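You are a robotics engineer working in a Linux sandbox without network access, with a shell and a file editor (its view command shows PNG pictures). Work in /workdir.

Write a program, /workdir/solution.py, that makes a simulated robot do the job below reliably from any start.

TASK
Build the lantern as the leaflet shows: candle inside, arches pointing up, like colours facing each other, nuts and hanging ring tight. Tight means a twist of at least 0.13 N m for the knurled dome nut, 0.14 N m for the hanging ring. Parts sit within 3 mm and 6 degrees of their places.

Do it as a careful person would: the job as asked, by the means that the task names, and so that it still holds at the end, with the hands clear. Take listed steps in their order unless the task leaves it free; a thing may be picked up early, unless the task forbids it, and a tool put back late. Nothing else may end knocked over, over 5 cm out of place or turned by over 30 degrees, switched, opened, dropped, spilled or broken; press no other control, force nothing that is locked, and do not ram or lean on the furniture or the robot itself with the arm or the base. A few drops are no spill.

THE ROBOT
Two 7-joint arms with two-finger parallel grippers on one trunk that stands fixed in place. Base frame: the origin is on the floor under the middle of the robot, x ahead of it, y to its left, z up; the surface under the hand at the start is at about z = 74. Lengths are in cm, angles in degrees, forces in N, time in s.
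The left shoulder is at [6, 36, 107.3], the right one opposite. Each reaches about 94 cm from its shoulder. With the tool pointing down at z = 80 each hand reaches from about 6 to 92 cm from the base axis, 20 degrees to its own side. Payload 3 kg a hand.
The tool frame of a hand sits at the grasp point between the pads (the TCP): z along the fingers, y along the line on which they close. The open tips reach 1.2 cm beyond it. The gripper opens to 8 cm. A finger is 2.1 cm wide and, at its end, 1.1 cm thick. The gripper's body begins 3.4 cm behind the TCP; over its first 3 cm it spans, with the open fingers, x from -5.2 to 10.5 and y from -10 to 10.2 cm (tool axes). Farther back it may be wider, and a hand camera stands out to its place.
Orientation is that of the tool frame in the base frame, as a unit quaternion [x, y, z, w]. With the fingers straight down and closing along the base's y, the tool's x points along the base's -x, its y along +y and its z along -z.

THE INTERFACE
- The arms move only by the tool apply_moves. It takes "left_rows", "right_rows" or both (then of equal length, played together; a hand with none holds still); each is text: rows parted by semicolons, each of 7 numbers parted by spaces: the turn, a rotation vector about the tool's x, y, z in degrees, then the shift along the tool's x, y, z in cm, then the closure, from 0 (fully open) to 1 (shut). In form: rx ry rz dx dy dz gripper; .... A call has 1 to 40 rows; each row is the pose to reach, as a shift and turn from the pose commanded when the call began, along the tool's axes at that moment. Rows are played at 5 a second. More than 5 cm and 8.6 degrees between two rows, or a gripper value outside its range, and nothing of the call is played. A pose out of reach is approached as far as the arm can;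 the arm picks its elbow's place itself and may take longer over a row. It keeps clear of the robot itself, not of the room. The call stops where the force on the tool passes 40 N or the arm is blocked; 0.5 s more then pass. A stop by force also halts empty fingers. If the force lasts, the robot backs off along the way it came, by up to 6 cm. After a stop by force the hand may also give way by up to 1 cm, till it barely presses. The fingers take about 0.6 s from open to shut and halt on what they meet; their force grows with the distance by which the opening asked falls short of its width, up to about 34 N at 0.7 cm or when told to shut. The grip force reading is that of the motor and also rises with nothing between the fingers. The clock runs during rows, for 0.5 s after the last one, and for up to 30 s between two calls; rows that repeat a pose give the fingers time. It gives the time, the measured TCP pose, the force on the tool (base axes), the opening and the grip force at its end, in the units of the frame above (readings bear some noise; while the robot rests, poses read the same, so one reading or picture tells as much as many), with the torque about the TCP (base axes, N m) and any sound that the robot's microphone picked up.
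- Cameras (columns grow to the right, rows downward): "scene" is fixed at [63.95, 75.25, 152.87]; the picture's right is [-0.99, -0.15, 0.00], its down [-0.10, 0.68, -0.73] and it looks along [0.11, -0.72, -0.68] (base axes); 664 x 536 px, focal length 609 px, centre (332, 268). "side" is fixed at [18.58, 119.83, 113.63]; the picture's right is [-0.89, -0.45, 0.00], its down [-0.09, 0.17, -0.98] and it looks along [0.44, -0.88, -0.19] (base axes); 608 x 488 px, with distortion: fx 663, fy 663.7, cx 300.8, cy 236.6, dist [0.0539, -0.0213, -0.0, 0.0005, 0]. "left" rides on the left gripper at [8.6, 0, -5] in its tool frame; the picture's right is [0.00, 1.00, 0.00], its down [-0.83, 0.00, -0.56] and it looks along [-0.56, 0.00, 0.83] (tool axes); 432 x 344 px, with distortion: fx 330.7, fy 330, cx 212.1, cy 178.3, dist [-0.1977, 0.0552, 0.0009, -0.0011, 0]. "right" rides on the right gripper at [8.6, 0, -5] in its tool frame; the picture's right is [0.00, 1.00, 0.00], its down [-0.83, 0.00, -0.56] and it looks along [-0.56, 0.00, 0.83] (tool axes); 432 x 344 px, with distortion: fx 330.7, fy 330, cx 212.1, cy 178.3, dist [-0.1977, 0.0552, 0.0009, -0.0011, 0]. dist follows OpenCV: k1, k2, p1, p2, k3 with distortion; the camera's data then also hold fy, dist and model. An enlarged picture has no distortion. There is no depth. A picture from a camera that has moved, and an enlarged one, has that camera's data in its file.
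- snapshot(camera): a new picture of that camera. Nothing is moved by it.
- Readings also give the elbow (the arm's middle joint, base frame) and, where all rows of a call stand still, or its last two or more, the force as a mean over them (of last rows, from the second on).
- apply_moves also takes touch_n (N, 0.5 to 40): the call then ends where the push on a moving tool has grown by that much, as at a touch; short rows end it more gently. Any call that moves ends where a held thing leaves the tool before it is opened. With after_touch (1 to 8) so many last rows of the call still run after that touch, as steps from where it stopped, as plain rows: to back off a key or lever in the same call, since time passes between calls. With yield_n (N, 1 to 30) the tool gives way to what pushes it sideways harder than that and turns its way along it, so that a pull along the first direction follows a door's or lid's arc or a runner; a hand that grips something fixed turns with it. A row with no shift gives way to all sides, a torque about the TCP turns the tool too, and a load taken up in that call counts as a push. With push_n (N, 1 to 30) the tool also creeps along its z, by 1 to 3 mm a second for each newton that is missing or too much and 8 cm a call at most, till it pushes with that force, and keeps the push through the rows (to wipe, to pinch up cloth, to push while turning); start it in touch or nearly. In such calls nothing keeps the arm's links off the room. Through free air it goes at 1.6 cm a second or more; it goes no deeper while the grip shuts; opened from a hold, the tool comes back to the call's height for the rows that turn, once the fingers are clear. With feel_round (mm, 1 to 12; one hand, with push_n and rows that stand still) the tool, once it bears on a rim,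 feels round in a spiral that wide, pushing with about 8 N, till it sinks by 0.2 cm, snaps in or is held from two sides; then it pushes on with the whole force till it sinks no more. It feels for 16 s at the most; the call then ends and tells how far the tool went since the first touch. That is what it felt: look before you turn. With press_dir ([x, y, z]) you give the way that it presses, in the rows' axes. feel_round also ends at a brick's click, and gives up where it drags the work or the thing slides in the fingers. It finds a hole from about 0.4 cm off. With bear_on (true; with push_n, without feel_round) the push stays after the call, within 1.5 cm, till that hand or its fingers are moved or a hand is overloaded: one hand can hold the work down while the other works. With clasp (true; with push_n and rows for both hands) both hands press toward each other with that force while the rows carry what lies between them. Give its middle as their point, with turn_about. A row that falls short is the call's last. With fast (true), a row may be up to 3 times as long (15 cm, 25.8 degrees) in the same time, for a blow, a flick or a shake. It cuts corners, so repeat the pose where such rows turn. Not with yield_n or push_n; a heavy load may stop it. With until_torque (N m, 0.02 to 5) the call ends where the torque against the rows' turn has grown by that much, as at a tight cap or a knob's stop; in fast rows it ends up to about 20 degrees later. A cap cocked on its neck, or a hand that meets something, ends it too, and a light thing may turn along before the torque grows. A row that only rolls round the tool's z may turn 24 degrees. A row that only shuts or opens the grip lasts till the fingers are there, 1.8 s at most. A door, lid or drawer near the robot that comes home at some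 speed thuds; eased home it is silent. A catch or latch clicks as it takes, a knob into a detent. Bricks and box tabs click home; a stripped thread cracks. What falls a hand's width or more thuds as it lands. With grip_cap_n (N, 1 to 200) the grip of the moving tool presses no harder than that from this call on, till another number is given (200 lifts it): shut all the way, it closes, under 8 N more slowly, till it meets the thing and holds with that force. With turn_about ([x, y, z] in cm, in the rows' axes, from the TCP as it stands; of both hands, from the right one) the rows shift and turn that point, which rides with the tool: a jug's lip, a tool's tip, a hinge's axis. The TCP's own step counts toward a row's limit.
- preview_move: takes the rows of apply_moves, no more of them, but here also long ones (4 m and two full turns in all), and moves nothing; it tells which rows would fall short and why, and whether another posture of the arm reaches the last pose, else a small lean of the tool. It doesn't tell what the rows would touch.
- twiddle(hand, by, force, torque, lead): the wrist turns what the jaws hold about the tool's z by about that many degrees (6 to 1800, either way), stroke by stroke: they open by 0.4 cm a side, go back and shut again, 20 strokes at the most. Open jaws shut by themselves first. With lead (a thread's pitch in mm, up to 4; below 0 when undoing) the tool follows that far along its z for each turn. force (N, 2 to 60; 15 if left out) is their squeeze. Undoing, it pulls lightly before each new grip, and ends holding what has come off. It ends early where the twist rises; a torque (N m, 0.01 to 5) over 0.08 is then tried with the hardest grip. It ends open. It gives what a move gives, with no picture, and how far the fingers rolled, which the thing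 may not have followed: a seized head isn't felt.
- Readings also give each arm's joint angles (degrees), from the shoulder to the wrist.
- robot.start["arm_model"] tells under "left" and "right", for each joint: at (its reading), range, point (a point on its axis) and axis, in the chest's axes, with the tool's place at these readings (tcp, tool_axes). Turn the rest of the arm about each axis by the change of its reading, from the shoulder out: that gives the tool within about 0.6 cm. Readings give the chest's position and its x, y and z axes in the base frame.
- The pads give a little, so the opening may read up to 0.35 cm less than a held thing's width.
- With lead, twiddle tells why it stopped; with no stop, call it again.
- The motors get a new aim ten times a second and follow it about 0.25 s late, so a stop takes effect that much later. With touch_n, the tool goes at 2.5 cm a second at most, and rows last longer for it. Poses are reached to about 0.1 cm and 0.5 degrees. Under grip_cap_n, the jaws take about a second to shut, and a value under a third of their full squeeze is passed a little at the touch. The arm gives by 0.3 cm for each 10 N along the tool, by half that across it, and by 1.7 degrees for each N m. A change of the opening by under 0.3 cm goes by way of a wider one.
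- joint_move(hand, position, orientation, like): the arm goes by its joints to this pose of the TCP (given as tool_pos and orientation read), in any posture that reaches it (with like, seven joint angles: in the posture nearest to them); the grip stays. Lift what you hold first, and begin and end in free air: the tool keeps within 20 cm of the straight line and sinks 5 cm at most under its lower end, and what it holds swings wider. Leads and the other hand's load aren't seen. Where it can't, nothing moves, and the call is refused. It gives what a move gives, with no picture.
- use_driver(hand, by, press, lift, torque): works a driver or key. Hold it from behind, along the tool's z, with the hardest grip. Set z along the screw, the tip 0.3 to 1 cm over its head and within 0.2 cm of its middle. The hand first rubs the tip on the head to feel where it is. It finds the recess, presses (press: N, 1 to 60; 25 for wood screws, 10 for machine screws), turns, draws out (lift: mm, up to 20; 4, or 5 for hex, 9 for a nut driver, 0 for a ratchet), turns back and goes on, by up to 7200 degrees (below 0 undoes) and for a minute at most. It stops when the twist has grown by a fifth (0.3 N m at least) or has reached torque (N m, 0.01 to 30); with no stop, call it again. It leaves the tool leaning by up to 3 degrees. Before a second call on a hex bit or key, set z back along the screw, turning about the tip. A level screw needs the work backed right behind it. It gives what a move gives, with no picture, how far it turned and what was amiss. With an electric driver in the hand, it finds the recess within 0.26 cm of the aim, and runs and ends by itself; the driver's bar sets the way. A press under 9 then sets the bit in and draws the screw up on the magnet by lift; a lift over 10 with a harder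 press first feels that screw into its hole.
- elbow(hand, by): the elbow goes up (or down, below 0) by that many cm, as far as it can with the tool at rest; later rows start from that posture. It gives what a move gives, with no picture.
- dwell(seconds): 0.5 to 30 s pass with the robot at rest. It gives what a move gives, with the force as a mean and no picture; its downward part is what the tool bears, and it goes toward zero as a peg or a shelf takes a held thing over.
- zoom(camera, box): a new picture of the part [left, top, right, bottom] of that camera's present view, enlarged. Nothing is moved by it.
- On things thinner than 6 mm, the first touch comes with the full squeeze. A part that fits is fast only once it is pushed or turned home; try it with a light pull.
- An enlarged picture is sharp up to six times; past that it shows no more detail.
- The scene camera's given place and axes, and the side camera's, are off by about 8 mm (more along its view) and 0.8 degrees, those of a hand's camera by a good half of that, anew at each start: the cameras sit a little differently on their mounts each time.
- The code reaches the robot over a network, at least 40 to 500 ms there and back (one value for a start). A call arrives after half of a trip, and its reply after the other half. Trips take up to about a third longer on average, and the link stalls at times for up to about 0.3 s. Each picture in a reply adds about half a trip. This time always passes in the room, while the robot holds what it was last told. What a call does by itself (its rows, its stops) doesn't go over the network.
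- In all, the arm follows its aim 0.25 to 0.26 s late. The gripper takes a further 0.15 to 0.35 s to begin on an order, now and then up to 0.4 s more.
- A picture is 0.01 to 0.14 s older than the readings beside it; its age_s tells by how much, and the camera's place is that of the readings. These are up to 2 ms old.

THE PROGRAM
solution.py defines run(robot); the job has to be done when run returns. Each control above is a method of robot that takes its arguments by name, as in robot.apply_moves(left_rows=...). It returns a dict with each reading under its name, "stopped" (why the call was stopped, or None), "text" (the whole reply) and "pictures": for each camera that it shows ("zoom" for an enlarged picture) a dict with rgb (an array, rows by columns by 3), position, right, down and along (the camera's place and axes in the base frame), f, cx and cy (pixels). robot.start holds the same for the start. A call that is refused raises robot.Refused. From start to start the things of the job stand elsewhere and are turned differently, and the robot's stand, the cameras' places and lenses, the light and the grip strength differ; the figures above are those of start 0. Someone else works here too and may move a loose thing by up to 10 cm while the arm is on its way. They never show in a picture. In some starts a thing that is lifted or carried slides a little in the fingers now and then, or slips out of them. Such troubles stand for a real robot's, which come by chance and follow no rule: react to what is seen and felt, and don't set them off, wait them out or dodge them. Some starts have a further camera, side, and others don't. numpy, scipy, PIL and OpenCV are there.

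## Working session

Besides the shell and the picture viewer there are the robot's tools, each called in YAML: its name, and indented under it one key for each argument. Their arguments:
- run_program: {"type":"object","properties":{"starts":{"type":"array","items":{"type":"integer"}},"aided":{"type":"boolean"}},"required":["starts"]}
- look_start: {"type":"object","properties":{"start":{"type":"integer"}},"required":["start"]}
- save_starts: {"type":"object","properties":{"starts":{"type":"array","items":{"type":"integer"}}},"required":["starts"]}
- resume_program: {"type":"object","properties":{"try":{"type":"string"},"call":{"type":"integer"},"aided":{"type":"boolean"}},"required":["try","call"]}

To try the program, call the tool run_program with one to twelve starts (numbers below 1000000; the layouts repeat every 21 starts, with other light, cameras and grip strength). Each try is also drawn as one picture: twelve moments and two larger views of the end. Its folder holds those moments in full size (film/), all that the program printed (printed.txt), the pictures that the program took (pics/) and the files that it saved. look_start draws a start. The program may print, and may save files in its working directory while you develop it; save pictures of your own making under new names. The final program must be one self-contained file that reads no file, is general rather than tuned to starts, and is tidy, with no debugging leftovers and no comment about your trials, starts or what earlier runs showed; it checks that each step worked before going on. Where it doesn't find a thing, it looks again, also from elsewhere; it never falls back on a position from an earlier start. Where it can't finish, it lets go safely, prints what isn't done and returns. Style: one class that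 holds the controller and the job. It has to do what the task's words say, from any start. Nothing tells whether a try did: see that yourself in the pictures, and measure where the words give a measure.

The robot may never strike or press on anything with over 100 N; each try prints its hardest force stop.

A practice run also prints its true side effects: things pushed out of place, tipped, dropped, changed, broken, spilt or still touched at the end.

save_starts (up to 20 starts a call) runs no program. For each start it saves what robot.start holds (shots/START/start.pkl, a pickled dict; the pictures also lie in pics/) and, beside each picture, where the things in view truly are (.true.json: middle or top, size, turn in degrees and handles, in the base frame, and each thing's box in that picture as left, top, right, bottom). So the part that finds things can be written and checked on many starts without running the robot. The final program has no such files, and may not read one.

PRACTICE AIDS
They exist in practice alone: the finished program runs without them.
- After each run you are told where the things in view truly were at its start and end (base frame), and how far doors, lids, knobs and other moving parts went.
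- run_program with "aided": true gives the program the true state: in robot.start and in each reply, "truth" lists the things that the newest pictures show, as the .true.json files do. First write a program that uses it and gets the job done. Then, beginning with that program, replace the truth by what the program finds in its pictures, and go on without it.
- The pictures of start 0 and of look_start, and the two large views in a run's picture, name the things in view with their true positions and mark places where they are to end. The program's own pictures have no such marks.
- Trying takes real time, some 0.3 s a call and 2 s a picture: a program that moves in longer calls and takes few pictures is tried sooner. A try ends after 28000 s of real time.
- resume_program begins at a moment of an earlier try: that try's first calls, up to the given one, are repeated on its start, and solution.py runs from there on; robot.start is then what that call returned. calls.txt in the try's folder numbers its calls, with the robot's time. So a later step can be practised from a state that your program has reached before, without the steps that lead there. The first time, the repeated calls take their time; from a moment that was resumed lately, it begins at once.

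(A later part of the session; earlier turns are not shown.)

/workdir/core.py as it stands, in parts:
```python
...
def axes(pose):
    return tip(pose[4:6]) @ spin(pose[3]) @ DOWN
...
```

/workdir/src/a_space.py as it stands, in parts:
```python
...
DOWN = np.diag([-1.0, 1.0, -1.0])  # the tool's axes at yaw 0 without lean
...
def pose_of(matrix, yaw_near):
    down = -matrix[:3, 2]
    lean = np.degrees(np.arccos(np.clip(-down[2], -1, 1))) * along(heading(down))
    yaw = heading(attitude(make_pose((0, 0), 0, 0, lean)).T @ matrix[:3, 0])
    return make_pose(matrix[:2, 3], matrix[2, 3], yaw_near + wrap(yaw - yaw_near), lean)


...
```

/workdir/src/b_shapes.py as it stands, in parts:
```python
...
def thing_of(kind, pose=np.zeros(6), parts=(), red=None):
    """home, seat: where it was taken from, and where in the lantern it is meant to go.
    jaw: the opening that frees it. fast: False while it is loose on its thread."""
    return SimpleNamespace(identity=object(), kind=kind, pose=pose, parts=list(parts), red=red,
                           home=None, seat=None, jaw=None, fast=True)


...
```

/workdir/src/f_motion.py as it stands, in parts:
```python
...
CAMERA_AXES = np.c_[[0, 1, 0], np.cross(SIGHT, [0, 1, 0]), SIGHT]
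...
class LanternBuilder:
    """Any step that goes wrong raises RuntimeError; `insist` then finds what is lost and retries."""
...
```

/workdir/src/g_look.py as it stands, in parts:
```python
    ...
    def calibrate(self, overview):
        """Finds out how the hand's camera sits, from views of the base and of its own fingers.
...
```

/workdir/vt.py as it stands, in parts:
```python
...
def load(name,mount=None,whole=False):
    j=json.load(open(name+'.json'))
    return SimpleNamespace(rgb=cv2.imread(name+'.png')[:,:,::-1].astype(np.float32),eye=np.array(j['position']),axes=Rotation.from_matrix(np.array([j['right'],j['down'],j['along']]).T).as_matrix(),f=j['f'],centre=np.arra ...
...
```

```bash
cd /workdir; for d in runs/024*; do echo "== $d"; grep '~ held' $d/log.txt | awk '{$1="";print}' | cut -c1-170; done; for d in runs/022*; do echo "== $d"; grep -i 'held\|slip' $d/log.txt | cut -c1-150 | head -24; done
```

```text
== runs/024_start0
 169 ~ held cup [ 0.08 0. -2.68 74.79 0.02 -0. ] moved [ 0.04 0. -0.03 0. 0. ] seen 0.60 true d=[0.02 0. ] z=89.0 dyaw=-67 tilt=0
 283 ~ held candle [-0.01 0.01 -5.14 15.2 -0.05 -0.01] moved [ 0.01 0.01 -0.14 -0.04 -0.01] seen 0.71 true d=[ 0.02 -0.08] z=88.8 dyaw=-107 tilt=0
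 708 ~ held pillar [-0.03 -0.01 -9.96 0. -0.06 -0.02] moved [ 0.03 -0.01 -0.1 0.02 -0.02] seen 0.89 true d=[0.04 0.03] z=88.9 dyaw=0 tilt=0
 775 ~ held pillar [ 0.01 -0. -9.8 -0. 0.25 -0.03] moved [ 0.01 -0. -0.1 0.01 -0.03] seen 0.88 true d=[-0.03 0. ] z=88.7 dyaw=0 tilt=0
 836 ~ held pillar [ 0.03 -0. -10.01 -0. 0.03 -0.04] moved [-0.03 -0. -0.14 -0.13 -0.04] seen 0.88 true d=[ 0.01 -0.01] z=88.7 dyaw=-0 tilt=0
 894 ~ held pillar [ 0.08 0. -9.88 0. -0.12 -0.02] moved [ 0.01 0. -0.11 -0.03 -0.02] seen 0.98 true d=[-0.05 -0.05] z=89.0 dyaw=-0 tilt=0
 963 ~ held panel [ 0.01 -0. -9.76 0. 0.02 0.01] moved [ 0.02 -0. -0.06 -0.02 0.01] seen 0.93 true d=[-0. 0.06] z=89.1 dyaw=0 tilt=1
 1018 ~ held panel [ 0.01 -0. -9.76 -0. -0.36 0.01] moved [ 0.02 -0. -0.01 -0.09 0.01] seen 0.90 true d=[0.02 0. ] z=88.8 dyaw=-0 tilt=0
 1075 ~ held panel [-0.05 -0. -9.68 -0. -0.06 0.01] moved [ 0.01 -0. -0.01 0.05 0.01] seen 0.90 true d=[ 0.02 -0.07] z=89.0 dyaw=0 tilt=0
 1134 ~ held panel [-0.02 -0. -9.71 -0. -0.17 0.01] moved [ 0.02 -0. -0.02 0.08 0.01] seen 0.88 true d=[0.01 0.01] z=88.6 dyaw=-0 tilt=0
 1214 ~ held roof [ 0.09 -0.01 -3.83 -45.19 -0.18 -0.03] moved [ 0.05 -0.01 -0.01 -0.04 -0.03] seen 0.68 true d=[0.03 0.02] z=88.3 dyaw=0 tilt=1
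 1272 ~ held nut [ 0.01 -0. -1.45 -60. -0.21 -0. ] moved [ 0. -0. -0.05 0. 0. ] seen 0.90 true d=[-0.03 0.03] z=92.6 dyaw=-118 tilt=0
 1471 ~ held nut [ 0.05 0.01 -1.45 -74.98 -0.09 -0. ] moved [ 0.01 0.01 -0.08 0. 0. ] seen 0.88 true d=[ 0.05 -0.08] z=92.6 dyaw=-84 tilt=1
 1669 ~ held nut [ 0.02 0. -1.52 119.99 0.09 -0. ] moved [ 0. 0. -0.04 0. 0. ] seen 0.88 true d=[-0. -0.03] z=92.7 dyaw=-87 tilt=0
== runs/024_start10
 147 ~ held cup [ 0.05 0. -2.7 74.89 0.16 -0. ] moved [ 0.04 0. -0.04 0. 0. ] seen 0.62 true d=[ 0.04 -0.01] z=88.9 dyaw=-120 tilt=0
 253 ~ held candle [ -0.07 0. -5.19 165.09 -0.26 -0.01] moved [-0.02 0. -0.17 0.06 -0.01] seen 0.74 true d=[-0.02 0.04] z=88.8 dyaw=-103 tilt=0
 522 ~ held pillar [ 0.07 -0.01 -9.88 -180. 0.04 -0. ] moved [ 0.03 -0.01 -0.12 -0.03 -0. ] seen 0.86 true d=[ 0.02 -0.04] z=88.6 dyaw=1 tilt=0
 584 ~ held pillar [ 0.08 -0.01 -9.93 -180. -0.01 0. ] moved [ 0.04 -0.01 -0.11 -0.01 0. ] seen 0.85 true d=[-0.04 -0.05] z=89.0 dyaw=0 tilt=0
 641 ~ held pillar [ 0.02 -0.01 -9.89 -180. -0.04 -0. ] moved [ 0.04 -0.01 -0.12 0.03 -0. ] seen 0.71 true d=[0.08 0. ] z=88.7 dyaw=0 tilt=0
 707 ~ held pillar [ 0.03 0.01 -9.9 -90. 0.21 0.01] moved [ 0.04 0.01 -0.06 0.07 0.01] seen 0.77 true d=[ 0.01 -0. ] z=88.8 dyaw=0 tilt=0
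 772 ~ held panel [ 0.06 0. -9.81 -0. 0.29 -0.01] moved [ 0.01 0. -0.07 0.01 -0.01] seen 0.97 true d=[-0.02 -0.05] z=88.8 dyaw=-0 tilt=0
 828 ~ held panel [ 0.02 0. -9.81 -0. 0.18 -0.01] moved [ 0.01 0. -0.08 0.12 -0.01] seen 0.99 true d=[ 0. -0.02] z=88.9 dyaw=0 tilt=0
 883 ~ held panel [ 0.04 0. -10.27 -0. 0.04 -0.01] moved [ 0.02 0. -0.51 -0.04 -0.01] seen 0.88 true d=[-0.05 0.01] z=88.6 dyaw=-0 tilt=0
 940 ~ held panel [ 0.04 0. -9.72 -0. 0.06 -0.01] moved [ 0.01 0. -0.06 0.01 -0.01] seen 0.97 true d=[-0.01 0.06] z=88.9 dyaw=0 tilt=0
 1014 ~ held roof [ 0. 0. -3.83 -44.67 -0.18 0.02] moved [-0.02 0. 0.01 -0.03 0.02] seen 0.68 true d=[0.03 0.03] z=88.6 dyaw=0 tilt=0
 1068 ~ held nut [ 0.02 0. -1.5 -74.89 0.34 -0. ] moved [ 0.01 0. -0.07 0. 0. ] seen 0.90 true d=[-0.06 -0.04] z=92.6 dyaw=-108 tilt=0
 1272 ~ held nut [-0. 0. -1.47 44.82 -0.06 -0. ] moved [-0. 0. -0.06 0. 0. ] seen 0.94 true d=[ 0.02 -0.03] z=92.7 dyaw=147 tilt=0
 1444 ~ held nut [ -0.01 0.01 -1.53 -74.81 -0.09 -0. ] moved [-0.01 0.01 -0.05 0. 0. ] seen 0.88 true d=[-0.01 -0.01] z=92.7 dyaw=-108 tilt=0
== runs/024_start20
 206 ~ held cup [ 0.05 0.01 -2.39 -75.05 -0.12 -0. ] moved [0.02 0.01 0.26 0. 0. ] seen 0.59 true d=[-0. -0.03] z=88.9 dyaw=-79 tilt=0
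 228 ~ held cup [ 0.05 0.01 -2.4 -75.05 -0.12 -0. ] moved [ 0.01 0. -0.01 0. 0. ] seen 0.58 true d=[ 0.03 -0.04] z=88.7 dyaw=-79 tilt=0
 296 ~ held candle [ 0.01 0. -5.02 59.9 0.03 -0. ] moved [ 0.01 0. -0.03 -0. -0. ] seen 0.57 true d=[0.05 0.04] z=89.1 dyaw=-108 tilt=0
 532 ~ held pillar [ 6.36 0. -7.57 -90. 40.04 0.01] moved [ 0. 0. -0.12 0.05 0.01] seen 0.61 true d=[ 0.04 -0.03] z=88.8 dyaw=-0 tilt=0
 592 ~ held pillar [ 3.57 -0. -9.01 -90. 20.67 -0.02] moved [ 0.07 -0. 0.1 -0.09 -0.02] seen 0.89 true d=[ 0.01 -0.03] z=89.0 dyaw=-0 tilt=0
 654 ~ held pillar [-1.16 0.01 -9.45 0. -7.26 -0.02] moved [ 0.02 0.01 0.19 -0.07 -0.02] seen 0.82 true d=[ 0.02 -0.01] z=88.5 dyaw=-0 tilt=0
 715 ~ held pillar [ 0. -0. -9.67 0. -0.13 -0.02] moved [ 0.02 -0. 0.16 -0.03 -0.02] seen 0.95 true d=[-0. -0.01] z=89.1 dyaw=0 tilt=1
 790 ~ held panel [-0. -0. -9.72 0. 0.12 0.02] moved [ 0.01 -0. 0.07 0.03 0.02] seen 0.95 true d=[-0.02 -0.02] z=89.0 dyaw=-0 tilt=0
 848 ~ held panel [ 0.18 -0. -9.54 0. 0.22 0.01] moved [ 0.02 -0. 0.08 -0.03 0.01] seen 0.95 true d=[-0.03 0.05] z=88.5 dyaw=0 tilt=0
== runs/024_start3
 639 ~ held cup [ 0.02 0. -2.58 -149.8 -0.07 -0. ] moved [0.01 0. 0.05 0. 0. ] seen 0.56 true d=[0.03 0.06] z=88.9 dyaw=-115 tilt=0
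 747 ~ held candle [ -0.04 0. -4.96 -44.81 -0.04 0.01] moved [-0.01 0. 0.07 0.07 0.01] seen 0.68 true d=[ 0.06 -0.13] z=89.0 dyaw=-108 tilt=0
 915 ~ held pillar [ 4.87 0. -8.76 -90. 28.07 -0.01] moved [ 0.03 0. -0.2 -0.09 -0.01] seen 0.88 true d=[ 0. -0.01] z=88.6 dyaw=0 tilt=0
 973 ~ held pillar [-1.06 -0.01 -9.9 0. -6.78 -0.01] moved [ 0.03 -0.01 -0.11 -0. -0.01] seen 0.72 true d=[ 0.02 -0.04] z=88.4 dyaw=-0 tilt=0
 1028 ~ held pillar [-0.04 -0. -9.92 0. -0.34 -0.02] moved [ 0.04 -0. -0.12 -0.03 -0.02] seen 0.83 true d=[ 0.01 -0.05] z=88.6 dyaw=-1 tilt=0
 1088 ~ held pillar [ 0.06 -0.01 -9.76 0. -0.08 -0. ] moved [ 0.04 -0.01 -0.12 -0.03 -0. ] seen 0.81 true d=[0.06 0.03] z=88.7 dyaw=0 tilt=0
 1150 ~ held panel [-0. -0. -9.49 0. 0.09 0.01] moved [ 0.01 -0. 0.19 -0.03 0.01] seen 0.77 true d=[0. 0.07] z=88.7 dyaw=-0 tilt=0
 1204 ~ held panel [ 0.02 -0. -9.54 -0. -0.02 0.01] moved [ 0.02 -0. 0.19 0. 0.01] seen 0.77 true d=[0.04 0.01] z=88.6 dyaw=-0 tilt=0
 1254 ~ held panel [ 0.06 -0. -9.47 0. 0.33 0.01] moved [ 0.02 -0. 0.23 -0.01 0.01] seen 0.78 true d=[0.02 0.04] z=88.8 dyaw=-0 tilt=0
== runs/022_start10
  93  189     ~ held cup [ 0.26 -0.01 -2.88 90.    2.03  0.03] moved [ 0.27 -0.01 -0.23  0.    1.86  0.03] seen 0.81 true d=[-0.04  0.26] z=74.0 dyaw=
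 100  201    ~ held cup [ 0.18  0.02 -2.85 90.    0.1   0.06] moved [-0.08  0.04  0.03  0.   -1.93  0.03] seen 0.97 true d=[0.01 0.15] z=88.9 dyaw=-12
 128  246      ~ held candle [  0.7    0.02  -5.09 180.11   8.02  -0.21] moved [ 0.15  0.02 -0.14  0.    0.91 -0.21] seen 0.78 true d=[ 0.09 -0.01] z=
 131  251       ~ held candle [  0.7   -0.03  -5.11 180.11   7.8   -0.04] moved [-0.01 -0.05 -0.01  0.   -0.21  0.17] seen 0.82 true d=[0.05 0.12] z=8
 155  292     ~ held candle [  0.16   0.01  -5.19 164.69   0.87  -0.01] moved [ 0.18  0.01 -0.16  0.    0.96 -0.01] seen 0.79 true d=[-0.03  0.08] z=7
 162  304    ~ held candle [  0.17   0.02  -5.2  164.69   0.82   0.1 ] moved [ 0.01  0.01 -0.02  0.   -0.05  0.11] seen 0.76 true d=[-0.    0.17] z=88
 188  347     ~ held ring [ -0.16   0.05  -3.28 180.     0.79  -0.17] moved [-0.18  0.05  0.18  0.    0.88 -0.17] seen 0.82 
 191  352      ~ held ring [ -0.15  -0.01  -3.29 180.     1.31  -0.01] moved [ 0.02 -0.05 -0.01  0.    0.52  0.16] seen 0.79 
 221  403     ~ held nut [  0.1    0.04  -1.45 -90.     1.33  -0.16] moved [ 0.28  0.04  0.    0.    8.38 -0.16] seen 0.90 true d=[ 0.08 -0.3 ] z=74.0
 224  407      ~ held nut [ -0.13   0.06  -1.17 -90.     5.73  -0.79] moved [-0.23  0.02  0.27  0.    4.4  -0.63] seen 0.66 true d=[0.   0.01] z=88.9 
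 252  455     ~ held nut [ -0.06   0.04  -1.2  -75.05  10.05   1.44] moved [ 0.01  0.04  0.22  0.   10.17  1.44] seen 0.84 true d=[-0.02 -0.09] z=74.0
 255  459      ~ held nut [  0.02   0.08  -1.22 -75.05  10.37   0.72] moved [ 0.08  0.04 -0.02  0.    0.31 -0.72] seen 0.76 true d=[ 0.02 -0.09] z=88.
 271  494     ~ held nut [  0.28   0.06  -1.34 -60.1   10.98  -0.47] moved [ 0.26  0.06  0.1   0.   11.29 -0.47] seen 0.82 true d=[-0.06 -0.21] z=74.0
 274  498      ~ held nut [ -0.01   0.05  -1.16 -60.1   10.07  -0.78] moved [-0.29 -0.01  0.18  0.   -0.91 -0.31] seen 0.68 true d=[0.02 0.05] z=88.9 
 300  539     ~ held pillar [   0.31    0.04   -9.99 -180.      0.04   -0.04] moved [ 0.34  0.04 -0.16  0.    0.25 -0.04] seen 0.55 true d=[ 0.08 -0.3
 307  552     ~ held pillar [   0.06    0.09   -9.88 -180.     -0.29    0.29] moved [-0.25  0.05  0.11  0.   -0.33  0.33] seen 0.84 true d=[ 0.05 -0.1
 322  573     ~ held pillar [   0.05    0.06   -9.87 -180.     -0.26    0.17] moved [-0.01 -0.02  0.    0.    0.04 -0.12] seen 0.86 true d=[ 0.06 -0.1
 355  627     ~ held pillar [   0.36    0.1    -9.99 -180.      0.59    0.28] moved [ 0.33  0.1  -0.18  0.    0.48  0.28] seen 0.52 true d=[ 0.23 -0.3
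 362  639     ~ held pillar [   0.04    0.01   -9.87 -180.     -0.07   -0.25] moved [-0.33 -0.09  0.12  0.   -0.66 -0.53] seen 0.85 true d=[ 0.02 -0.0
 377  660     ~ held pillar [   0.04    0.03   -9.91 -180.     -0.05   -0.05] moved [ 0.    0.02 -0.04  0.    0.02  0.2 ] seen 0.85 true d=[ 0.07 -0.1
 413  718     ~ held pillar [   0.28   -0.03   -9.96 -180.      0.09   -0.47] moved [ 0.35 -0.03 -0.16  0.    0.36 -0.47] seen 0.51 true d=[ 0.11 -0.3
 420  731     ~ held pillar [  -0.1     0.02   -9.86 -180.     -0.42   -0.41] moved [-0.38  0.04  0.1   0.   -0.52  0.06] seen 0.83 true d=[ 0.04 -0.0
 435  752     ~ held pillar [  -0.04   -0.02   -9.87 -180.     -0.29   -0.3 ] moved [ 0.06 -0.04 -0.01  0.    0.13  0.12] seen 0.84 true d=[ 0.03 -0.2
 465  805     ~ held pillar [  0.04  -0.07  -9.79 -90.     0.27  -0.5 ] moved [ 0.05 -0.07 -0.03  0.    0.3  -0.5 ] seen 0.91 true d=[-0.05 -0.01] z=7
== runs/022_start13
  68  125     ~ held cup [ 0.18 -0.03 -2.69 60.   -0.34  0.17] moved [ 0.15 -0.03 -0.1   0.   -0.13  0.17] seen 1.00 true d=[0.02 0.13] z=74.0 dyaw=-6
  75  136    ~ held cup [ 0.2  -0.05 -2.69 60.   -0.28  0.16] moved [ 0.03 -0.02 -0.    0.    0.06 -0.01] seen 1.00 true d=[0.03 0.17] z=88.8 dyaw=-64
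 100  175      ~ held candle [  1.18  -0.04  -4.75 195.17  15.44   0.24] moved [-0.02 -0.04  0.1   0.    1.45  0.24] seen 0.87 true d=[ 0.06 -0.07] z=
 103  181       ~ held candle [  1.25  -0.05  -5.09 195.17  15.62   0.03] moved [ 0.07 -0.01 -0.34  0.    0.18 -0.21] seen 0.96 true d=[0.1  0.01] z=8
 128  220     ~ held candle [  0.01  -0.06  -4.96 195.07   2.18  -0.12] moved [ 0.03 -0.06  0.06  0.    2.18 -0.12] seen 0.85 true d=[0.08 0.02] z=74.
 135  232    ~ held candle [  0.01  -0.06  -4.95 195.07   1.89  -0.01] moved [ 0.   -0.    0.01  0.   -0.29  0.11] seen 0.91 true d=[0.04 0.05] z=88.8
 160  273     ~ held ring [-0.58 -0.03 -3.36  0.   -5.77  0.05] moved [-0.14 -0.03  0.11  0.    1.29  0.05] seen 0.82 
 163  277      ~ held ring [-0.58 -0.01 -3.36  0.   -5.58  0.13] moved [-0.    0.01  0.    0.    0.19  0.08] seen 0.84 
 192  322     ~ held ring [-0.11 -0.04 -3.33  0.    1.54  0.35] moved [-0.13 -0.04  0.13  0.    1.64  0.35] seen 0.86 
 195  326      ~ held ring [-0.08 -0.02 -3.33  0.    1.59  0.28] moved [ 0.03  0.01  0.    0.    0.05 -0.07] seen 0.81 
 217  365     ~ held ring [-0.14  0.01 -3.35  0.    1.46  0.18] moved [-0.15  0.01  0.13  0.    1.51  0.18] seen 0.81 
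 220  368      ~ held ring [-0.11 -0.02 -3.38  0.    2.32  0.16] moved [ 0.03 -0.02 -0.03  0.    0.86 -0.02] seen 0.78 
 249  414     ~ held ring [-0.08  0.02 -3.45  0.    1.19  0.67] moved [-0.15  0.02  0.13  0.    1.2   0.67] seen 0.82 
 252  417      ~ held ring [-0.06  0.02 -3.43  0.    2.31  0.69] moved [0.02 0.   0.02 0.   1.12 0.02] seen 0.76 
 280  462     ~ held ring [-0.14 -0.02 -3.37  0.    1.29  0.62] moved [-0.13 -0.02  0.13  0.    1.15  0.62] seen 0.89 
 283  465      ~ held ring [-0.12 -0.01 -3.39  0.    2.25  0.54] moved [ 0.02  0.01 -0.01  0.    0.96 -0.09] seen 0.78 
 285  468      . l [70.96 17.96 89.32] F [0.5, -1.2, 0.4] T -0.02 w 0.0 {'touch_n': 4} heard: thud stopped in row 3 (left hand): the held thing left t
 285  468      !! hover the ring slipped out of the fingers
 310  524     ~ held nut [  0.21   0.    -1.36 -89.84   8.75   0.12] moved [0.22 0.   0.1  0.   8.74 0.12] seen 0.94 true d=[ 0.05 -0.22] z=74.0 dyaw=
 313  528      ~ held nut [  0.05  -0.01  -1.16 -89.84  10.81   0.08] moved [-0.16 -0.01  0.21  0.    2.06 -0.04] seen 0.76 true d=[-0.04 -0.09] z=88.
 334  562     ~ held pillar [   0.26    0.19   -9.8  -180.      0.75    1.22] moved [0.24 0.19 0.   0.   0.76 1.22] seen 0.45 true d=[ 0.25 -0.28] z=7
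 341  574     ~ held pillar [   0.04   -0.02   -9.8  -180.     -0.14    0.05] moved [-0.22 -0.21 -0.    0.   -0.89 -1.17] seen 0.79 true d=[ 0.04 -0.1
 356  593     ~ held pillar [   0.02    0.02   -9.76 -180.     -0.11    0.08] moved [-0.02  0.04  0.04  0.    0.03  0.03] seen 0.80 true d=[ 0.14 -0.1
 387  643     ~ held pillar [  -0.01    0.07   -9.91 -180.     -1.29    0.43] moved [-0.    0.07 -0.06  0.   -1.21  0.43] seen 0.48 true d=[ 0.02 -0.0
== runs/022_start3
  44   94      ~ held cup [ 0.16 -0.01 -2.6   0.11  1.08  0.22] moved [ 0.15 -0.01 -0.05  0.    0.97  0.22] seen 0.69 true d=[-0.19  0.  ] z=74.0 dyaw
  47   99       ~ held cup [ 0.17  0.01 -2.6   0.11 -0.05  0.02] moved [ 0.01  0.02  0.    0.   -1.13 -0.2 ] seen 1.00 true d=[-0.07  0.16] z=88.8 dya
  99  187     ~ held cup [ 0.17  0.04 -2.74  0.05  1.53  0.33] moved [ 0.22  0.04 -0.08  0.    1.63  0.33] seen 0.83 true d=[-0.14  0.18] z=74.0 dyaw=
 106  198    ~ held cup [ 0.11  0.06 -2.75  0.05 -0.5   0.64] moved [-0.06  0.01 -0.    0.   -2.03  0.3 ] seen 0.97 true d=[-0.02  0.19] z=88.9 dyaw=-
 138  244      ~ held candle [  1.14  -0.01  -4.75 134.88  15.33  -0.35] moved [ 0.06 -0.01  0.11  0.    1.62 -0.35] seen 0.90 true d=[0.07 0.01] z=74
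 141  249       ~ held candle [  1.19  -0.03  -4.79 134.88  15.32  -0.52] moved [ 0.05 -0.02 -0.04  0.   -0.02 -0.17] seen 0.93 true d=[-0.06  0.1 ] z
 166  289     ~ held candle [ 0.11  0.02 -5.1  30.2   1.16 -0.01] moved [ 0.15  0.02 -0.04  0.    0.88 -0.01] seen 0.77 true d=[-0.14 -0.11] z=74.0 dy
 173  300    ~ held candle [-0.11  0.05 -5.2  30.2  -0.15 -0.01] moved [-0.21  0.03 -0.1   0.   -1.31 -0.  ] seen 0.68 true d=[-0.    0.02] z=88.8 dya
 200  345     ~ held ring [ 0.75  0.03 -3.18 90.   13.48  0.05] moved [-0.06  0.03  0.01  0.   -0.65  0.05] seen 0.89 
 203  351      ~ held ring [ 0.79  0.03 -3.13 90.   13.51 -0.02] moved [ 0.04  0.    0.05  0.    0.03 -0.07] seen 0.77 
 228  393     ~ held ring [-0.15 -0.01 -3.37  0.    1.57 -0.37] moved [-0.11 -0.01  0.18  0.    1.48 -0.37] seen 0.84 
 231  398      ~ held ring [-0.14  0.   -3.37  0.    2.38 -0.32] moved [ 0.01  0.01 -0.    0.    0.8   0.05] seen 0.84 
 256  443     ~ held nut [ -0.09   0.09  -1.17 -14.98   6.89  -0.08] moved [ 0.1   0.09  0.29  0.   14.34 -0.08] seen 0.86 true d=[ 0.02 -0.14] z=74.0
 257  445      !! rise the nut slipped out of the fingers
 283  501     ~ held nut [  1.27  -0.13  -2.51  29.89 -19.88  -4.07] moved [ 1.58 -0.13 -1.02  0.   -5.9  -4.07] seen 0.50 true d=[-1.61  1.  ] z=73.7
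 286  506      ~ held nut [  1.43  -0.21  -2.74  29.89 -32.19  -5.99] moved [  0.16  -0.09  -0.24   0.   -12.3   -1.92] seen 0.50 true d=[-1.32  1.61]
 294  527        . l [61.84 22.67 90.65] F [-0.3, 0.4, 0.4] T 0.0 w 0.0 {} heard: thud stopped in row 13 (left hand): the held thing left the tool; th
 294  527        !! travel the nut slipped out of the fingers
 319  586     ~ held nut [ 0.01 -0.04 -1.17 89.84  2.73  0.14] moved [-0.04 -0.04  0.33  0.    2.48  0.14] seen 0.63 true d=[-0.11 -0.14] z=73.6 dyaw=
 322  590      ~ held nut [-0.45 -0.01 -0.94 89.84 -6.94  2.82] moved [-0.46  0.03  0.23  0.   -9.66  2.68] seen 0.57 true d=[ 0.45 -0.43] z=88.6 dyaw
 352  637     ~ held pillar [  4.95   0.11  -8.67 -90.    28.91   0.11] moved [ 0.35  0.11 -0.01  0.    0.91  0.11] seen 0.66 true d=[ 0.23 -0.07] z=7
 359  650     ~ held pillar [  4.46   0.08  -8.98 -90.    25.68  -0.01] moved [-0.48 -0.02 -0.32  0.   -3.24 -0.12] seen 0.96 true d=[-0.11  0.12] z=8
 369  665     ~ held pillar [  4.38   0.03  -9.05 -90.    25.45  -0.24] moved [-0.09 -0.06 -0.06  0.   -0.22 -0.23] seen 0.97 true d=[ 0.02 -0.16] z=8
 397  711     ~ held pillar [-1.05  0.11 -9.82  0.   -6.81  0.04] moved [ 0.11  0.11 -0.11  0.    0.05  0.04] seen 0.54 true d=[ 0.08 -0.21] z=75.4 dy
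== runs/022_start8
  38   93      ~ held candle [ 0.07  0.07 -4.84 15.17  2.21  0.51] moved [0.07 0.07 0.09 0.   2.21 0.51] seen 0.88 true d=[-0.08 -0.04] z=74.0 dyaw=-6
  41   98       ~ held candle [ 0.07  0.02 -4.84 15.17  2.01  0.3 ] moved [-0.   -0.04  0.    0.   -0.2  -0.2 ] seen 0.84 true d=[0.01 0.03] z=89.0 dy
  86  186     ~ held cup [ 0.14  0.03 -2.77 44.92  2.3   0.62] moved [ 0.2   0.03 -0.08  0.    2.15  0.62] seen 0.70 true d=[-0.18  0.18] z=74.0 dyaw=
  93  197    ~ held cup [ 0.08  0.03 -2.78 44.92  0.34  0.64] moved [-0.06  0.   -0.01  0.   -1.97  0.01] seen 0.98 true d=[0.  0.2] z=89.0 dyaw=-83 t
 121  241     ~ held candle [ 0.07  0.04 -5.02 14.67  2.13  0.28] moved [0.09 0.04 0.05 0.   1.84 0.28] seen 0.89 true d=[-0.01  0.02] z=74.0 dyaw=-66
 128  253    ~ held candle [ 0.01 -0.01 -5.07 14.67  2.1   0.1 ] moved [-0.06 -0.05 -0.05  0.   -0.03 -0.18] seen 0.85 true d=[-0.   -0.01] z=88.9 dya
 157  306     ~ held nut [  0.04   0.05  -1.26 -60.02   5.03   0.05] moved [ 0.25  0.05  0.19  0.   11.78  0.05] seen 0.78 true d=[-0.09 -0.23] z=74.0
 160  310      ~ held nut [ -0.23   0.07  -1.08 -60.02   5.02  -0.04] moved [-0.27  0.02  0.18  0.   -0.01 -0.09] seen 0.72 true d=[0.08 0.09] z=89.0 
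 183  354     ~ held nut [ -0.05   0.04  -1.18 -60.27   3.76   0.44] moved [ 0.12  0.04  0.24  0.   10.7   0.44] seen 0.84 true d=[ 0.03 -0.07] z=74.0
 186  360      ~ held nut [ -0.16   0.    -1.04 -60.27   5.22  -0.61] moved [-0.11 -0.04  0.13  0.    1.46 -1.05] seen 0.78 true d=[-0.02 -0.01] z=88.
 215  413     ~ held nut [  0.5    0.1   -1.6  -75.14   8.38   0.9 ] moved [ 0.46  0.1  -0.12  0.    8.05  0.9 ] seen 0.84 true d=[-0.01 -0.49] z=74.0
 218  417      ~ held nut [  0.11   0.05  -1.2  -75.14  10.79   1.01] moved [-0.4  -0.05  0.4   0.    2.41  0.11] seen 0.70 true d=[-0.02 -0.16] z=88.
 241  455     ~ held pillar [  -0.14    0.04   -9.81 -180.     -0.64    0.15] moved [-0.09  0.04  0.    0.   -0.72  0.15] seen 0.44 true d=[-0.    0.0
 248  468     ~ held pillar [  -0.07   -0.04   -9.8  -180.      0.17   -0.34] moved [ 0.06 -0.08  0.01  0.    0.82 -0.49] seen 0.91 true d=[ 0.03 -0.0
 280  523     ~ held pillar [   0.15    0.01   -9.94 -180.     -0.2    -0.25] moved [ 0.04  0.01 -0.07  0.   -0.43 -0.25] seen 0.54 true d=[ 0.09 -0.0
 287  536     ~ held pillar [   0.09   -0.     -9.89 -180.      0.2    -0.37] moved [-0.06 -0.01  0.06  0.    0.39 -0.12] seen 0.91 true d=[-0.05 -0.0
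 319  591     ~ held pillar [   0.06    0.01   -9.87 -180.     -0.29   -0.1 ] moved [ 0.07  0.01 -0.05  0.   -0.2  -0.1 ] seen 0.53 true d=[ 0.04 -0.1
 326  604     ~ held pillar [  -0.06   -0.06   -9.8  -180.      0.16   -0.57] moved [-0.12 -0.06  0.07  0.    0.46 -0.47] seen 0.81 true d=[-0.09  0.0
 361  661     ~ held pillar [  0.11   0.07  -9.77 -90.     0.63   0.19] moved [-0.    0.07  0.01  0.    0.26  0.19] seen 0.91 true d=[-0.03 -0.03] z=7
 368  674     ~ held pillar [  0.13   0.04  -9.73 -90.     0.44   0.15] moved [ 0.02 -0.03  0.04  0.   -0.18 -0.04] seen 0.90 true d=[ 0.04 -0.03] z=8
```

```bash
cd /workdir; grep '== step' runs/024_start0/log.txt | awk '{printf "%s:%s/%s ", $5,$1,$2}'; echo; grep '== step' runs/024_start10/log.txt | awk '{printf "%s:%s/%s ", $5,$1,$2}'; echo; ls data/3 | tr '\n' ' '; ls runs/024_start3/pics | head -30 | tr '\n' ' '; sed -n 1,30p runs/024_start3/log.txt | cut -c1-200; cat t7.py | head -40
```

```text
1:24/56 2:90/198 3:140/306 4:296/672 5:333/738 6:370/805 7:404/866 8:433/922 9:466/990 10:493/1044 11:527/1104 12:561/1164 13:601/1237 14:664/1430 15:731/1625 16:975/2423 
1:24/52 2:96/172 3:156/279 4:249/485 5:288/550 6:322/608 7:358/676 8:390/730 9:430/801 10:463/855 11:497/910 12:532/968 13:572/1035 14:640/1236 15:706/1412 16:933/2136 
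calls.txt film film.png lC0.json lC0.png lC1.json lC1.png lC2.json lC2.png lC3.json lC3.png lS0.json lS0.png lS1.json lS1.png lS2.json lS2.png pics printed.txt rC0.json rC0.png rC1.json rC1.png rC2.json rC2.png rC3.json rC3.png rS0.json rS0.png rS1.json rS1.png rS2.json rS2.png solution.py 000_left.json 000_left.png 000_right.json 000_right.png 000_scene.json 000_scene.png 000_side.json 000_side.png 005_zoom.json 005_zoom.png 008_zoom.json 008_zoom.png 010_zoom.json 010_zoom.png 013_zoom.json 013_zoom.png 015_zoom.json 015_zoom.png 021_zoom.json 021_zoom.png 023_zoom.json 023_zoom.png 026_zoom.json 026_zoom.png 028_zoom.json 028_zoom.png 031_zoom.json 031_zoom.png 037_zoom.json 037_zoom.png   12   24    ~ mount [ 0.05  0.1   0.28 -0.18  0.47  0.01 -0.06] seen 0.87
  24   51    ~ mount [ 0.31  0.14 -0.63  0.38 -0.38  0.08  0.11] seen 0.67
  41   93    ~ mount [ 0.35  0.12 -0.61  0.34 -0.46  0.15  0.11] seen 0.68
  51  123      . r [76.92 -4.31 98.16] F [-0.3, -0.3, -0.2] T 0.0 w 7.99 {} right hand out of reach, approached as far as the arm can: row 6 (row 6: joint 1 at its end (1 is at the shoulder); short by
  51  123      !! travel the hand was stopped on its way
  69  167    ~ mount [ 0.31  0.13 -0.62  0.38 -0.35  0.06  0.13] seen 0.67
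  86  209    ~ mount [ 0.28  0.11 -0.61  0.37 -0.34  0.06  0.13] seen 0.66
 103  249    ~ mount [ 0.32  0.13 -0.62  0.35 -0.37  0.05  0.11] seen 0.67
 103  249   !! begin not all things are to be seen
 120  291    ~ mount [ 0.32  0.14 -0.62  0.37 -0.38  0.08  0.09] seen 0.67
 137  333    ~ mount [ 0.33  0.11 -0.61  0.35 -0.4   0.11  0.1 ] seen 0.67
 154  374    ~ mount [ 0.29  0.14 -0.62  0.34 -0.35  0.02  0.09] seen 0.67
 154  374   !! begin not all things are to be seen
 171  415    ~ mount [ 0.33  0.12 -0.62  0.34 -0.4   0.13  0.12] seen 0.68
 188  457    ~ mount [ 0.32  0.15 -0.62  0.38 -0.39  0.11  0.1 ] seen 0.67
 205  498    ~ mount [-0.02 -0.1  -1.07 -0.02  0.18  0.27  0.07] seen 0.93
 205  498    missing [] base [73.4   1.4   3.68] roof[ 63. -33.] cup[60.6  1.8] candle[82.6 10.6] nut[ 75.  -12.2] nut[80.6 -8.4] nut[ 68.8 -20.8] nut[ 57.  -16.4] ring[82.8  3. ]
 205  498  == step 1 done True cpu 50
 205  498  fit_inside r cup
 205  498   pull_base r fn
 205  498    relocate r cup [67.34  2.37 74.   20.06  0.    0.  ] arr
 210  526       ~ cup [60.53  2.   74.    0.  ] moved [-0.07  0.2   0.  ] seen 0.79 true d=[-0.03  0.  ] z=74.0 dyaw=-116 tilt=0
 210  526       located cup [60.53  2.   74.    0.    0.    0.  ] true d=[-0.03  0.  ] z=74.0 dyaw=-116 tilt=0
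 210  526      grip l cup view
 220  546       gripped True [60.52  2.07 76.62  0.11  0.23  0.23] w 4.08 13.5 offset [ 0.    0.   -2.65 -0.   -0.   -0.  ]
 221  547     set_aside l [[  63.    -14.     74.   -104.85    0.      0.  ] [  63.    -14.     74.   -104.85    0.      0.  ] [ 61.    18.    74.   112.07   0.     0.  ] [ 63.    18.    74.   105.51 
 223  557       hover tool [ 63.   -13.99  76.62 -89.73   0.    -0.23] foot miss [-0.03 -0.09  1.23] [ 0.08 -0.01]
 224  561      . l [ 63.04 -13.96  76.62] F [0.9, 0.6, -0.3] T -0.02 w 4.08 {'touch_n': 2.5} stopped in row 14 (left hand): the force on the tool changed by as much as was asked; the commanded pose no
 226  564       let go cup [ 63.04 -13.98  74.   -89.95  -0.    -0.09]
 231  575     ~ base [73.3   1.53 74.01  2.12] moved [-0.1   0.13 -1.56] seen 0.93 true d=[-0.    0.07] z=74.0 dyaw=-0 tilt=0
def run(robot):
    b=C(robot); b.maxn=40
    base=np.array([*[t for t in robot.start['truth'] if 'base' in t['name']][0]['centre'][:2],79.])
    park={h:np.array([48,42*k,108,0,0,0.]) for h,k in SIDE.items()}
    b.move('left',park['left'],jaw=8)
    for h,k in (('right',-1),('left',1)):
        n=h[0]
        b.move(h,[55,18*k,112,0,0,0],jaw=8); b.shot(h,[75,20*k,74],999,n+'S0')
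        az=b.azimuth(h,base)
        for i,(d,y) in enumerate([(30,85),(27,0),(30,-90),(27,-175)]):
            q=b.eye_pose(h,base,d,az+k*y); b.move(h,q); b.shot(h,base,23,n+'C%d'%i)
        for i,cam in enumerate([(82,8*k,114),(72,22*k,122)]):
            q=np.array([0,0,0,-180*k,34,0.]); q[:3]=cam-axes(q)@[8.6,0,-5]; b.move(h,q); b.shot(h,[*cam[:2],74],999,n+'S%d'%(i+1))
        if h=='right': b.move(h,park[h])
```

```bash
cd /workdir; sed -n '/1272 /,/1471 /p' runs/024_start0/log.txt | cut -c1-230 | head -64
```

```text
 619 1272     ~ held nut [  0.01  -0.    -1.45 -60.    -0.21  -0.  ] moved [ 0.   -0.   -0.05  0.    0.  ] seen 0.90 true d=[-0.03  0.03] z=92.6 dyaw=-118 tilt=0
 622 1278     hover tool [58.22  2.23 88.75 22.6   0.2   0.08] foot miss [-0.   -0.01  0.53] [0.32 0.25]
 623 1283    . r [58.31  2.18 88.52] F [0.2, 0.3, -0.4] T 0.0 w 1.7 {'touch_n': 2.5} stopped in row 19 (right hand): the force on the tool changed by as much as was asked; the commanded pose now lies on the row's line, as far alon
 625 1289    turn True [ 58.28   2.21  88.41 -27.66] w 1.69 10.1 F [-1.1, 2.6, 0.4] T 0.0 | [58.3, 2.2, 87.9] 78.0 [87.0, 88.9] | [63.8, 4.5, 80.6] -113.0
 626 1294    turn True [ 58.29   2.2   88.4  -27.66] w 1.74 9.2 F [-1.0, 0.5, -0.7] T -0.02 | [58.3, 2.2, 87.9] -22.0 [86.9, 88.9] | [63.8, 4.5, 80.6] -113.0
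 627 1299    turn True [ 58.23   2.2   88.32 -27.66] w 1.74 10.4 F [-1.1, -1.1, -0.1] T 0.0 | [58.2, 2.2, 87.9] -122.0 [86.9, 88.9] | [63.7, 4.4, 80.6] -113.0
 628 1304    turn True [ 58.24   2.16  88.3  -27.88] w 1.72 9.8 F [-4.0, 0.6, 0.7] T -0.02 | [58.2, 2.2, 87.9] 137.0 [86.9, 88.8] | [63.7, 4.4, 80.6] -113.0
 629 1309    turn True [ 58.26   2.15  88.32 -27.66] w 1.7 10.6 F [-0.3, 1.8, -0.5] T 0.01 | [58.2, 2.2, 87.8] 37.0 [86.9, 88.8] | [63.7, 4.4, 80.6] -113.0
 630 1314    turn True [ 58.25   2.15  88.27 -27.66] w 1.73 9.6 F [-3.3, 0.1, 0.7] T 0.04 | [58.3, 2.2, 87.8] -59.0 [86.8, 88.8] | [63.7, 4.4, 80.6] -113.0
 631 1318    turn True [ 58.23   2.14  88.23 -28.13] w 1.75 9.6 F [3.1, 1.3, -0.9] T -0.02 | [58.2, 2.2, 87.8] -160.0 [86.8, 88.8] | [63.7, 4.4, 80.6] -113.0
 632 1323    turn True [ 58.22   2.15  88.28 -27.54] w 1.74 9.9 F [0.5, 1.5, 0.2] T 0.04 | [58.2, 2.2, 87.8] 100.0 [86.8, 88.7] | [63.7, 4.4, 80.6] -113.0
 633 1328    turn True [ 58.21   2.15  88.26 -27.66] w 1.71 9.9 F [-0.4, 1.2, 0.4] T -0.04 | [58.2, 2.2, 87.7] 0.0 [86.8, 88.7] | [63.7, 4.4, 80.6] -113.0
 634 1333    turn True [ 58.23   2.14  88.2  -27.66] w 1.71 10.0 F [1.4, -2.3, -0.3] T -0.01 | [58.2, 2.2, 87.7] -100.0 [86.8, 88.7] | [63.7, 4.4, 80.6] -113.0
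 635 1338    turn True [ 58.33   2.12  88.26 -28.02] w 1.75 9.8 F [-1.1, -2.3, 2.6] T -0.03 | [58.2, 2.2, 87.7] 163.0 [86.7, 88.7] | [63.7, 4.4, 80.6] -113.0
 636 1344    turn True [ 58.21   2.17  88.18 -27.29] w 1.76 10.1 F [-0.2, 0.4, 0.8] T 0.0 | [58.2, 2.2, 87.7] 67.0 [86.7, 88.7] | [63.7, 4.4, 80.6] -113.0
 637 1349    turn True [ 58.23   2.13  88.26 -27.18] w 1.76 9.6 F [-0.3, -0.1, 2.6] T -0.04 | [58.2, 2.2, 87.7] -33.0 [86.7, 88.6] | [63.7, 4.4, 80.6] -113.0
 638 1354    turn True [ 58.26   2.13  88.12 -27.54] w 1.73 10.4 F [-0.9, 0.2, -0.2] T -0.01 | [58.2, 2.2, 87.6] -133.0 [86.7, 88.6] | [63.7, 4.4, 80.6] -113.0
 639 1359    turn True [ 58.31   2.1   88.09 -27.66] w 1.71 10.5 F [2.2, -1.6, 0.2] T -0.06 | [58.2, 2.1, 87.6] 126.0 [86.6, 88.6] | [63.7, 4.4, 80.6] -113.0
 640 1364    turn True [ 58.3    2.14  88.09 -27.29] w 1.69 10.4 F [-0.6, -2.0, -1.1] T 0.04 | [58.2, 2.2, 87.6] 30.0 [86.6, 88.6] | [63.7, 4.4, 80.6] -113.0
 641 1369    turn True [ 58.27   2.16  88.08 -27.54] w 1.75 9.7 F [-0.9, -0.9, 0.3] T 0.0 | [58.2, 2.2, 87.6] -69.0 [86.6, 88.5] | [63.7, 4.4, 80.6] -113.0
 642 1374    turn True [ 58.27   2.16  88.03 -27.54] w 1.74 10.0 F [0.1, 0.5, -0.8] T -0.01 | [58.2, 2.2, 87.6] -170.0 [86.6, 88.5] | [63.7, 4.4, 80.6] -113.0
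 643 1379    turn True [ 58.28   2.11  88.03 -28.02] w 1.69 9.9 F [-1.2, -2.7, 1.0] T -0.01 | [58.2, 2.2, 87.5] 89.0 [86.6, 88.5] | [63.7, 4.4, 80.6] -113.0
 644 1384    turn True [ 58.25   2.14  87.97 -27.29] w 1.69 10.0 F [0.4, -0.6, -0.2] T 0.03 | [58.2, 2.2, 87.5] -9.0 [86.5, 88.5] | [63.7, 4.4, 80.6] -113.0
 645 1389    turn True [ 58.3    2.16  87.93 -27.29] w 1.73 9.8 F [-1.2, -3.3, -0.1] T 0.02 | [58.2, 2.2, 87.5] -107.0 [86.5, 88.5] | [63.7, 4.4, 80.6] -113.0
 646 1395    turn True [ 58.27   2.15  87.95 -27.29] w 1.69 10.5 F [0.3, -0.5, 0.4] T 0.09 | [58.3, 2.2, 87.5] 178.0 [86.5, 88.4] | [63.8, 4.4, 80.6] -113.0
 647 1397    turn True [58.17  2.16 87.86 58.15] w 2.58 0.1 F [-0.3, -0.4, -0.8] T -0.01 | [58.3, 2.2, 87.5] 178.0 [86.5, 88.4] | [63.8, 4.4, 80.6] -113.0
 648 1398   try 0.1 rate 3
 649 1401    . r [58.2   2.15 87.87] F [-0.8, 0.4, 0.2] T 0.01 w 1.66 {'until_torque': 0.1} stopped in row 6 (right hand): the torque grew by the amount asked; the commanded pose is now the measured one
 649 1401    turn False [58.2   2.15 87.87 47.13] w 1.66 33.7 F [-0.8, 0.4, 0.2] T 0.01 | [58.2, 2.2, 87.5] 167.0 [86.5, 88.4] | [63.7, 4.4, 80.6] -113.0
 650 1403    turn True [58.32  2.17 87.9  57.49] w 2.56 0.1 F [-0.3, 0.1, -0.1] T 0.0 | [58.2, 2.2, 87.5] 167.0 [86.5, 88.4] | [63.7, 4.4, 80.6] -113.0
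 651 1404   try 0.14 rate 3
 652 1407    . r [58.31  2.19 87.9 ] F [0.8, 0.3, -0.3] T -0.14 w 1.64 {'until_torque': 0.14} stopped in row 6 (right hand): the torque grew by the amount asked; the commanded pose is now the measured one
 652 1407    turn False [58.31  2.19 87.9  46.16] w 1.64 34.2 F [0.8, 0.3, -0.3] T -0.14 | [58.3, 2.1, 87.5] 158.0 [86.5, 88.4] | [63.8, 4.4, 80.6] -113.0
 653 1409    turn True [58.38  2.13 87.93 57.9 ] w 2.65 0.0 F [-0.6, 0.5, 0.8] T -0.02 | [58.3, 2.1, 87.5] 159.0 [86.5, 88.4] | [63.8, 4.4, 80.6] -113.0
 654 1410   try 0.18 rate 3
 655 1413    . r [58.3   2.19 87.91] F [0.2, -0.7, 1.2] T -0.05 w 1.63 {'until_torque': 0.18} stopped in row 7 (right hand): the torque grew by the amount asked; the commanded pose is now the measured one
 655 1413    turn False [58.3   2.19 87.91 42.2 ] w 1.63 34.5 F [0.2, -0.7, 1.2] T -0.05 | [58.2, 2.1, 87.5] 155.0 [86.5, 88.4] | [63.8, 4.3, 80.6] -113.0
 656 1415    turn True [58.35  2.19 87.86 58.  ] w 2.63 0.0 F [-0.3, -0.5, 0.0] T 0.0 | [58.2, 2.1, 87.5] 155.0 [86.5, 88.4] | [63.8, 4.3, 80.6] -113.0
 657 1416   try 0.22 rate 3
 658 1421    . r [58.37  2.17 87.88] F [0.4, 0.1, 0.5] T -0.08 w 1.66 {'until_torque': 0.22} stopped in row 10 (right hand): the torque grew by the amount asked; the commanded pose is now the measured one
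 658 1421    turn False [58.37  2.17 87.88 35.17] w 1.66 34.4 F [0.4, 0.1, 0.5] T -0.08 | [58.3, 2.1, 87.5] 149.0 [86.5, 88.4] | [63.8, 4.3, 80.6] -113.0
 664 1430     ~ base [ 63.65   4.31  74.14 -23.3 ] moved [-0.06 -0.21 -0.9 ] seen 0.87 true d=[ 0.15 -0.01] z=74.0 dyaw=0 tilt=0
 664 1430    ~ nut [  58.21    2.11   86.51 -158.3 ] moved [ 0.08 -0.    0.  ] seen 0.86 true d=[ 0.09 -0.01] z=86.5 dyaw=-53 tilt=0
 664 1430  == step 14 done True cpu 4
 664 1430  fit_nut r
 668 1440       ~ nut [ 60.92 -16.    74.03  -2.96] moved [-0.05  0.02  0.  ] seen 0.85 true d=[ 0.08 -0.  ] z=74.0 dyaw=-84 tilt=0
 668 1440       located nut [ 60.92 -16.    74.    -2.96   0.     0.  ] true d=[ 0.08 -0.  ] z=74.0 dyaw=-84 tilt=0
 668 1440      grip r nut view
 682 1466       gripped True [ 60.9  -16.03  75.37  72.02   0.09   0.07] w 1.63 34.1 offset [  0.    -0.    -1.45 -75.    -0.    -0.  ]
 685 1471     ~ held nut [  0.05   0.01  -1.45 -74.98  -0.09  -0.  ] moved [ 0.01  0.01 -0.08  0.    0.  ] seen 0.88 true d=[ 0.05 -0.08] z=92.6 dyaw=-84 tilt=1
```

```bash
cd /workdir; cat runs/024_start3/pics/005_zoom.json; echo; cat > t_cal.py <<'E'
from vt import *
import os
def sets(run):
    st=pickle.load(open(run+'/state01.pkl','rb')); n,S=st
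    fs=[f[:-5] for f in sorted(glob.glob(run+'/pics/*_zoom.json')) if int(os.path.basename(f)[:3])<=n]
    vs=[load(f) for f in fs]; out=[]
    for i,v in enumerate(vs):
        if abs(v.eye[2]-124)<1.5 and i+4<len(vs) and all(w.eye[2]<118 for w in vs[i+1:i+5]): out.append(('left' if v.eye[1]>0 else 'right',vs[i:i+5]))
    return S,out
def cal(S,hand,vs):
    b=LanternBuilder.__new__(LanternBuilder); b.hand=hand; b.mount={hand:np.zeros(7)}; b.eye={}; b.base=thing_of('base')
    for v in vs:
        v.mount=b.mount[hand]; A=v.axes@CAMERA_AXES.T@DOWN; m=np.eye(4); m[:3,:3]=A; m[:3,3]=v.eye-A@S['eye'][hand]; v.tool=pose_of(m,0)
    it=iter(vs[1:]); b.look=lambda *a,**k: next(it)
    b.calibrate(vs[0]); return b.mount[hand]
_fit=fit
def fit(views,thing,guess,spread,reach=.25,landmarks=()):
    m0=views[0].mount.copy(); r=_fit(views,thing,guess,spread,reach,landmarks)
    if landmarks: print('    ',m0,'->',r[2],'%.2f'%r[1])
    return r
if __name__=='__main__':
  for run in sys.argv[1:]:
    S,out=sets(run)
    for hand,vs in out[:4]+out[4:][-1:]:
        t=time.time(); print(run,hand,cal(S,hand,vs),'%.1f'%(time.time()-t))
E
python3 t_cal.py runs/024_start3 runs/024_start0 runs/024_start10 runs/024_start20
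```

```text
{"position": [69.95, 19.88, 123.93], "right": [0.0016, -1.0, 0.0043], "down": [-1.0, -0.0016, 0.0076], "along": [-0.0076, -0.0043, -1.0], "f": 282.4, "cx": 210.5, "cy": 178.9, "age_s": 0.022}
runs/024_start3 left [ 0.05  0.11  0.28 -0.16  0.47  0.02 -0.06] 2.4
runs/024_start3 right [0. 0. 0. 0. 0. 0. 0.] 2.7
runs/024_start3 right [0. 0. 0. 0. 0. 0. 0.] 2.7
runs/024_start3 right [0. 0. 0. 0. 0. 0. 0.] 2.5
runs/024_start3 right [0. 0. 0. 0. 0. 0. 0.] 2.9
runs/024_start0 left [-0.19  0.36 -0.33  0.12  0.09  0.07  0.11] 2.7
runs/024_start10 left [ 0.16  0.39 -0.23  0.06 -0.13  0.32  0.05] 2.8
runs/024_start20 left [-0.14  0.15  0.55  0.21  0.19 -0.34 -0.01] 3.0
```

```bash
cd /workdir; sed -i 's/\[:3\])<=n\]/[:3])<=n+2]/; s/^if __name__/import vt; vt.fit=fit\nif __name__/' t_cal.py; python3 t_cal.py runs/024_start3 runs/024_start0 runs/024_start10 runs/024_start20
```

```text
     [ 0.18  0.19  0.15 -0.08  0.19  0.03  0.  ] -> [ 0.05  0.11  0.28 -0.16  0.47  0.02 -0.06] 0.87
runs/024_start3 left [ 0.05  0.11  0.28 -0.16  0.47  0.02 -0.06] 2.8
     [ 0.31  0.11 -0.62  0.25 -0.26  0.25  0.  ] -> [ 0.29  0.14 -0.61  0.39 -0.36  0.07  0.12] 0.67
runs/024_start3 right [0. 0. 0. 0. 0. 0. 0.] 2.8
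     [ 0.4  -0.13 -0.51 -0.12 -0.35  0.39  0.  ] -> [ 0.31  0.12 -0.61  0.36 -0.39  0.13  0.13] 0.70
runs/024_start3 right [0. 0. 0. 0. 0. 0. 0.] 2.8
     [ 0.32  0.13 -0.64  0.27 -0.25  0.24  0.  ] -> [ 0.3   0.12 -0.6   0.37 -0.34  0.06  0.15] 0.67
runs/024_start3 right [0. 0. 0. 0. 0. 0. 0.] 2.4
     [ 0.26  0.11 -0.56  0.2  -0.14  0.1   0.  ] -> [ 0.29  0.11 -0.6   0.31 -0.35  0.02  0.1 ] 0.67
runs/024_start3 right [0. 0. 0. 0. 0. 0. 0.] 2.9
     [-0.23  0.16 -0.12 -0.1   0.18  0.11  0.  ] -> [-0.19  0.36 -0.33  0.12  0.09  0.07  0.11] 0.95
runs/024_start0 left [-0.19  0.36 -0.33  0.12  0.09  0.07  0.11] 2.9
     [ 0.14  0.2   0.   -0.17 -0.05  0.23  0.  ] -> [ 0.16  0.39 -0.23  0.06 -0.13  0.32  0.05] 0.93
runs/024_start10 left [ 0.16  0.39 -0.23  0.06 -0.13  0.32  0.05] 2.8
     [-0.03  0.26  0.17  0.14 -0.05 -0.37  0.  ] -> [-0.14  0.15  0.55  0.21  0.19 -0.34 -0.01] 0.87
runs/024_start20 left [-0.14  0.15  0.55  0.21  0.19 -0.34 -0.01] 2.9
```

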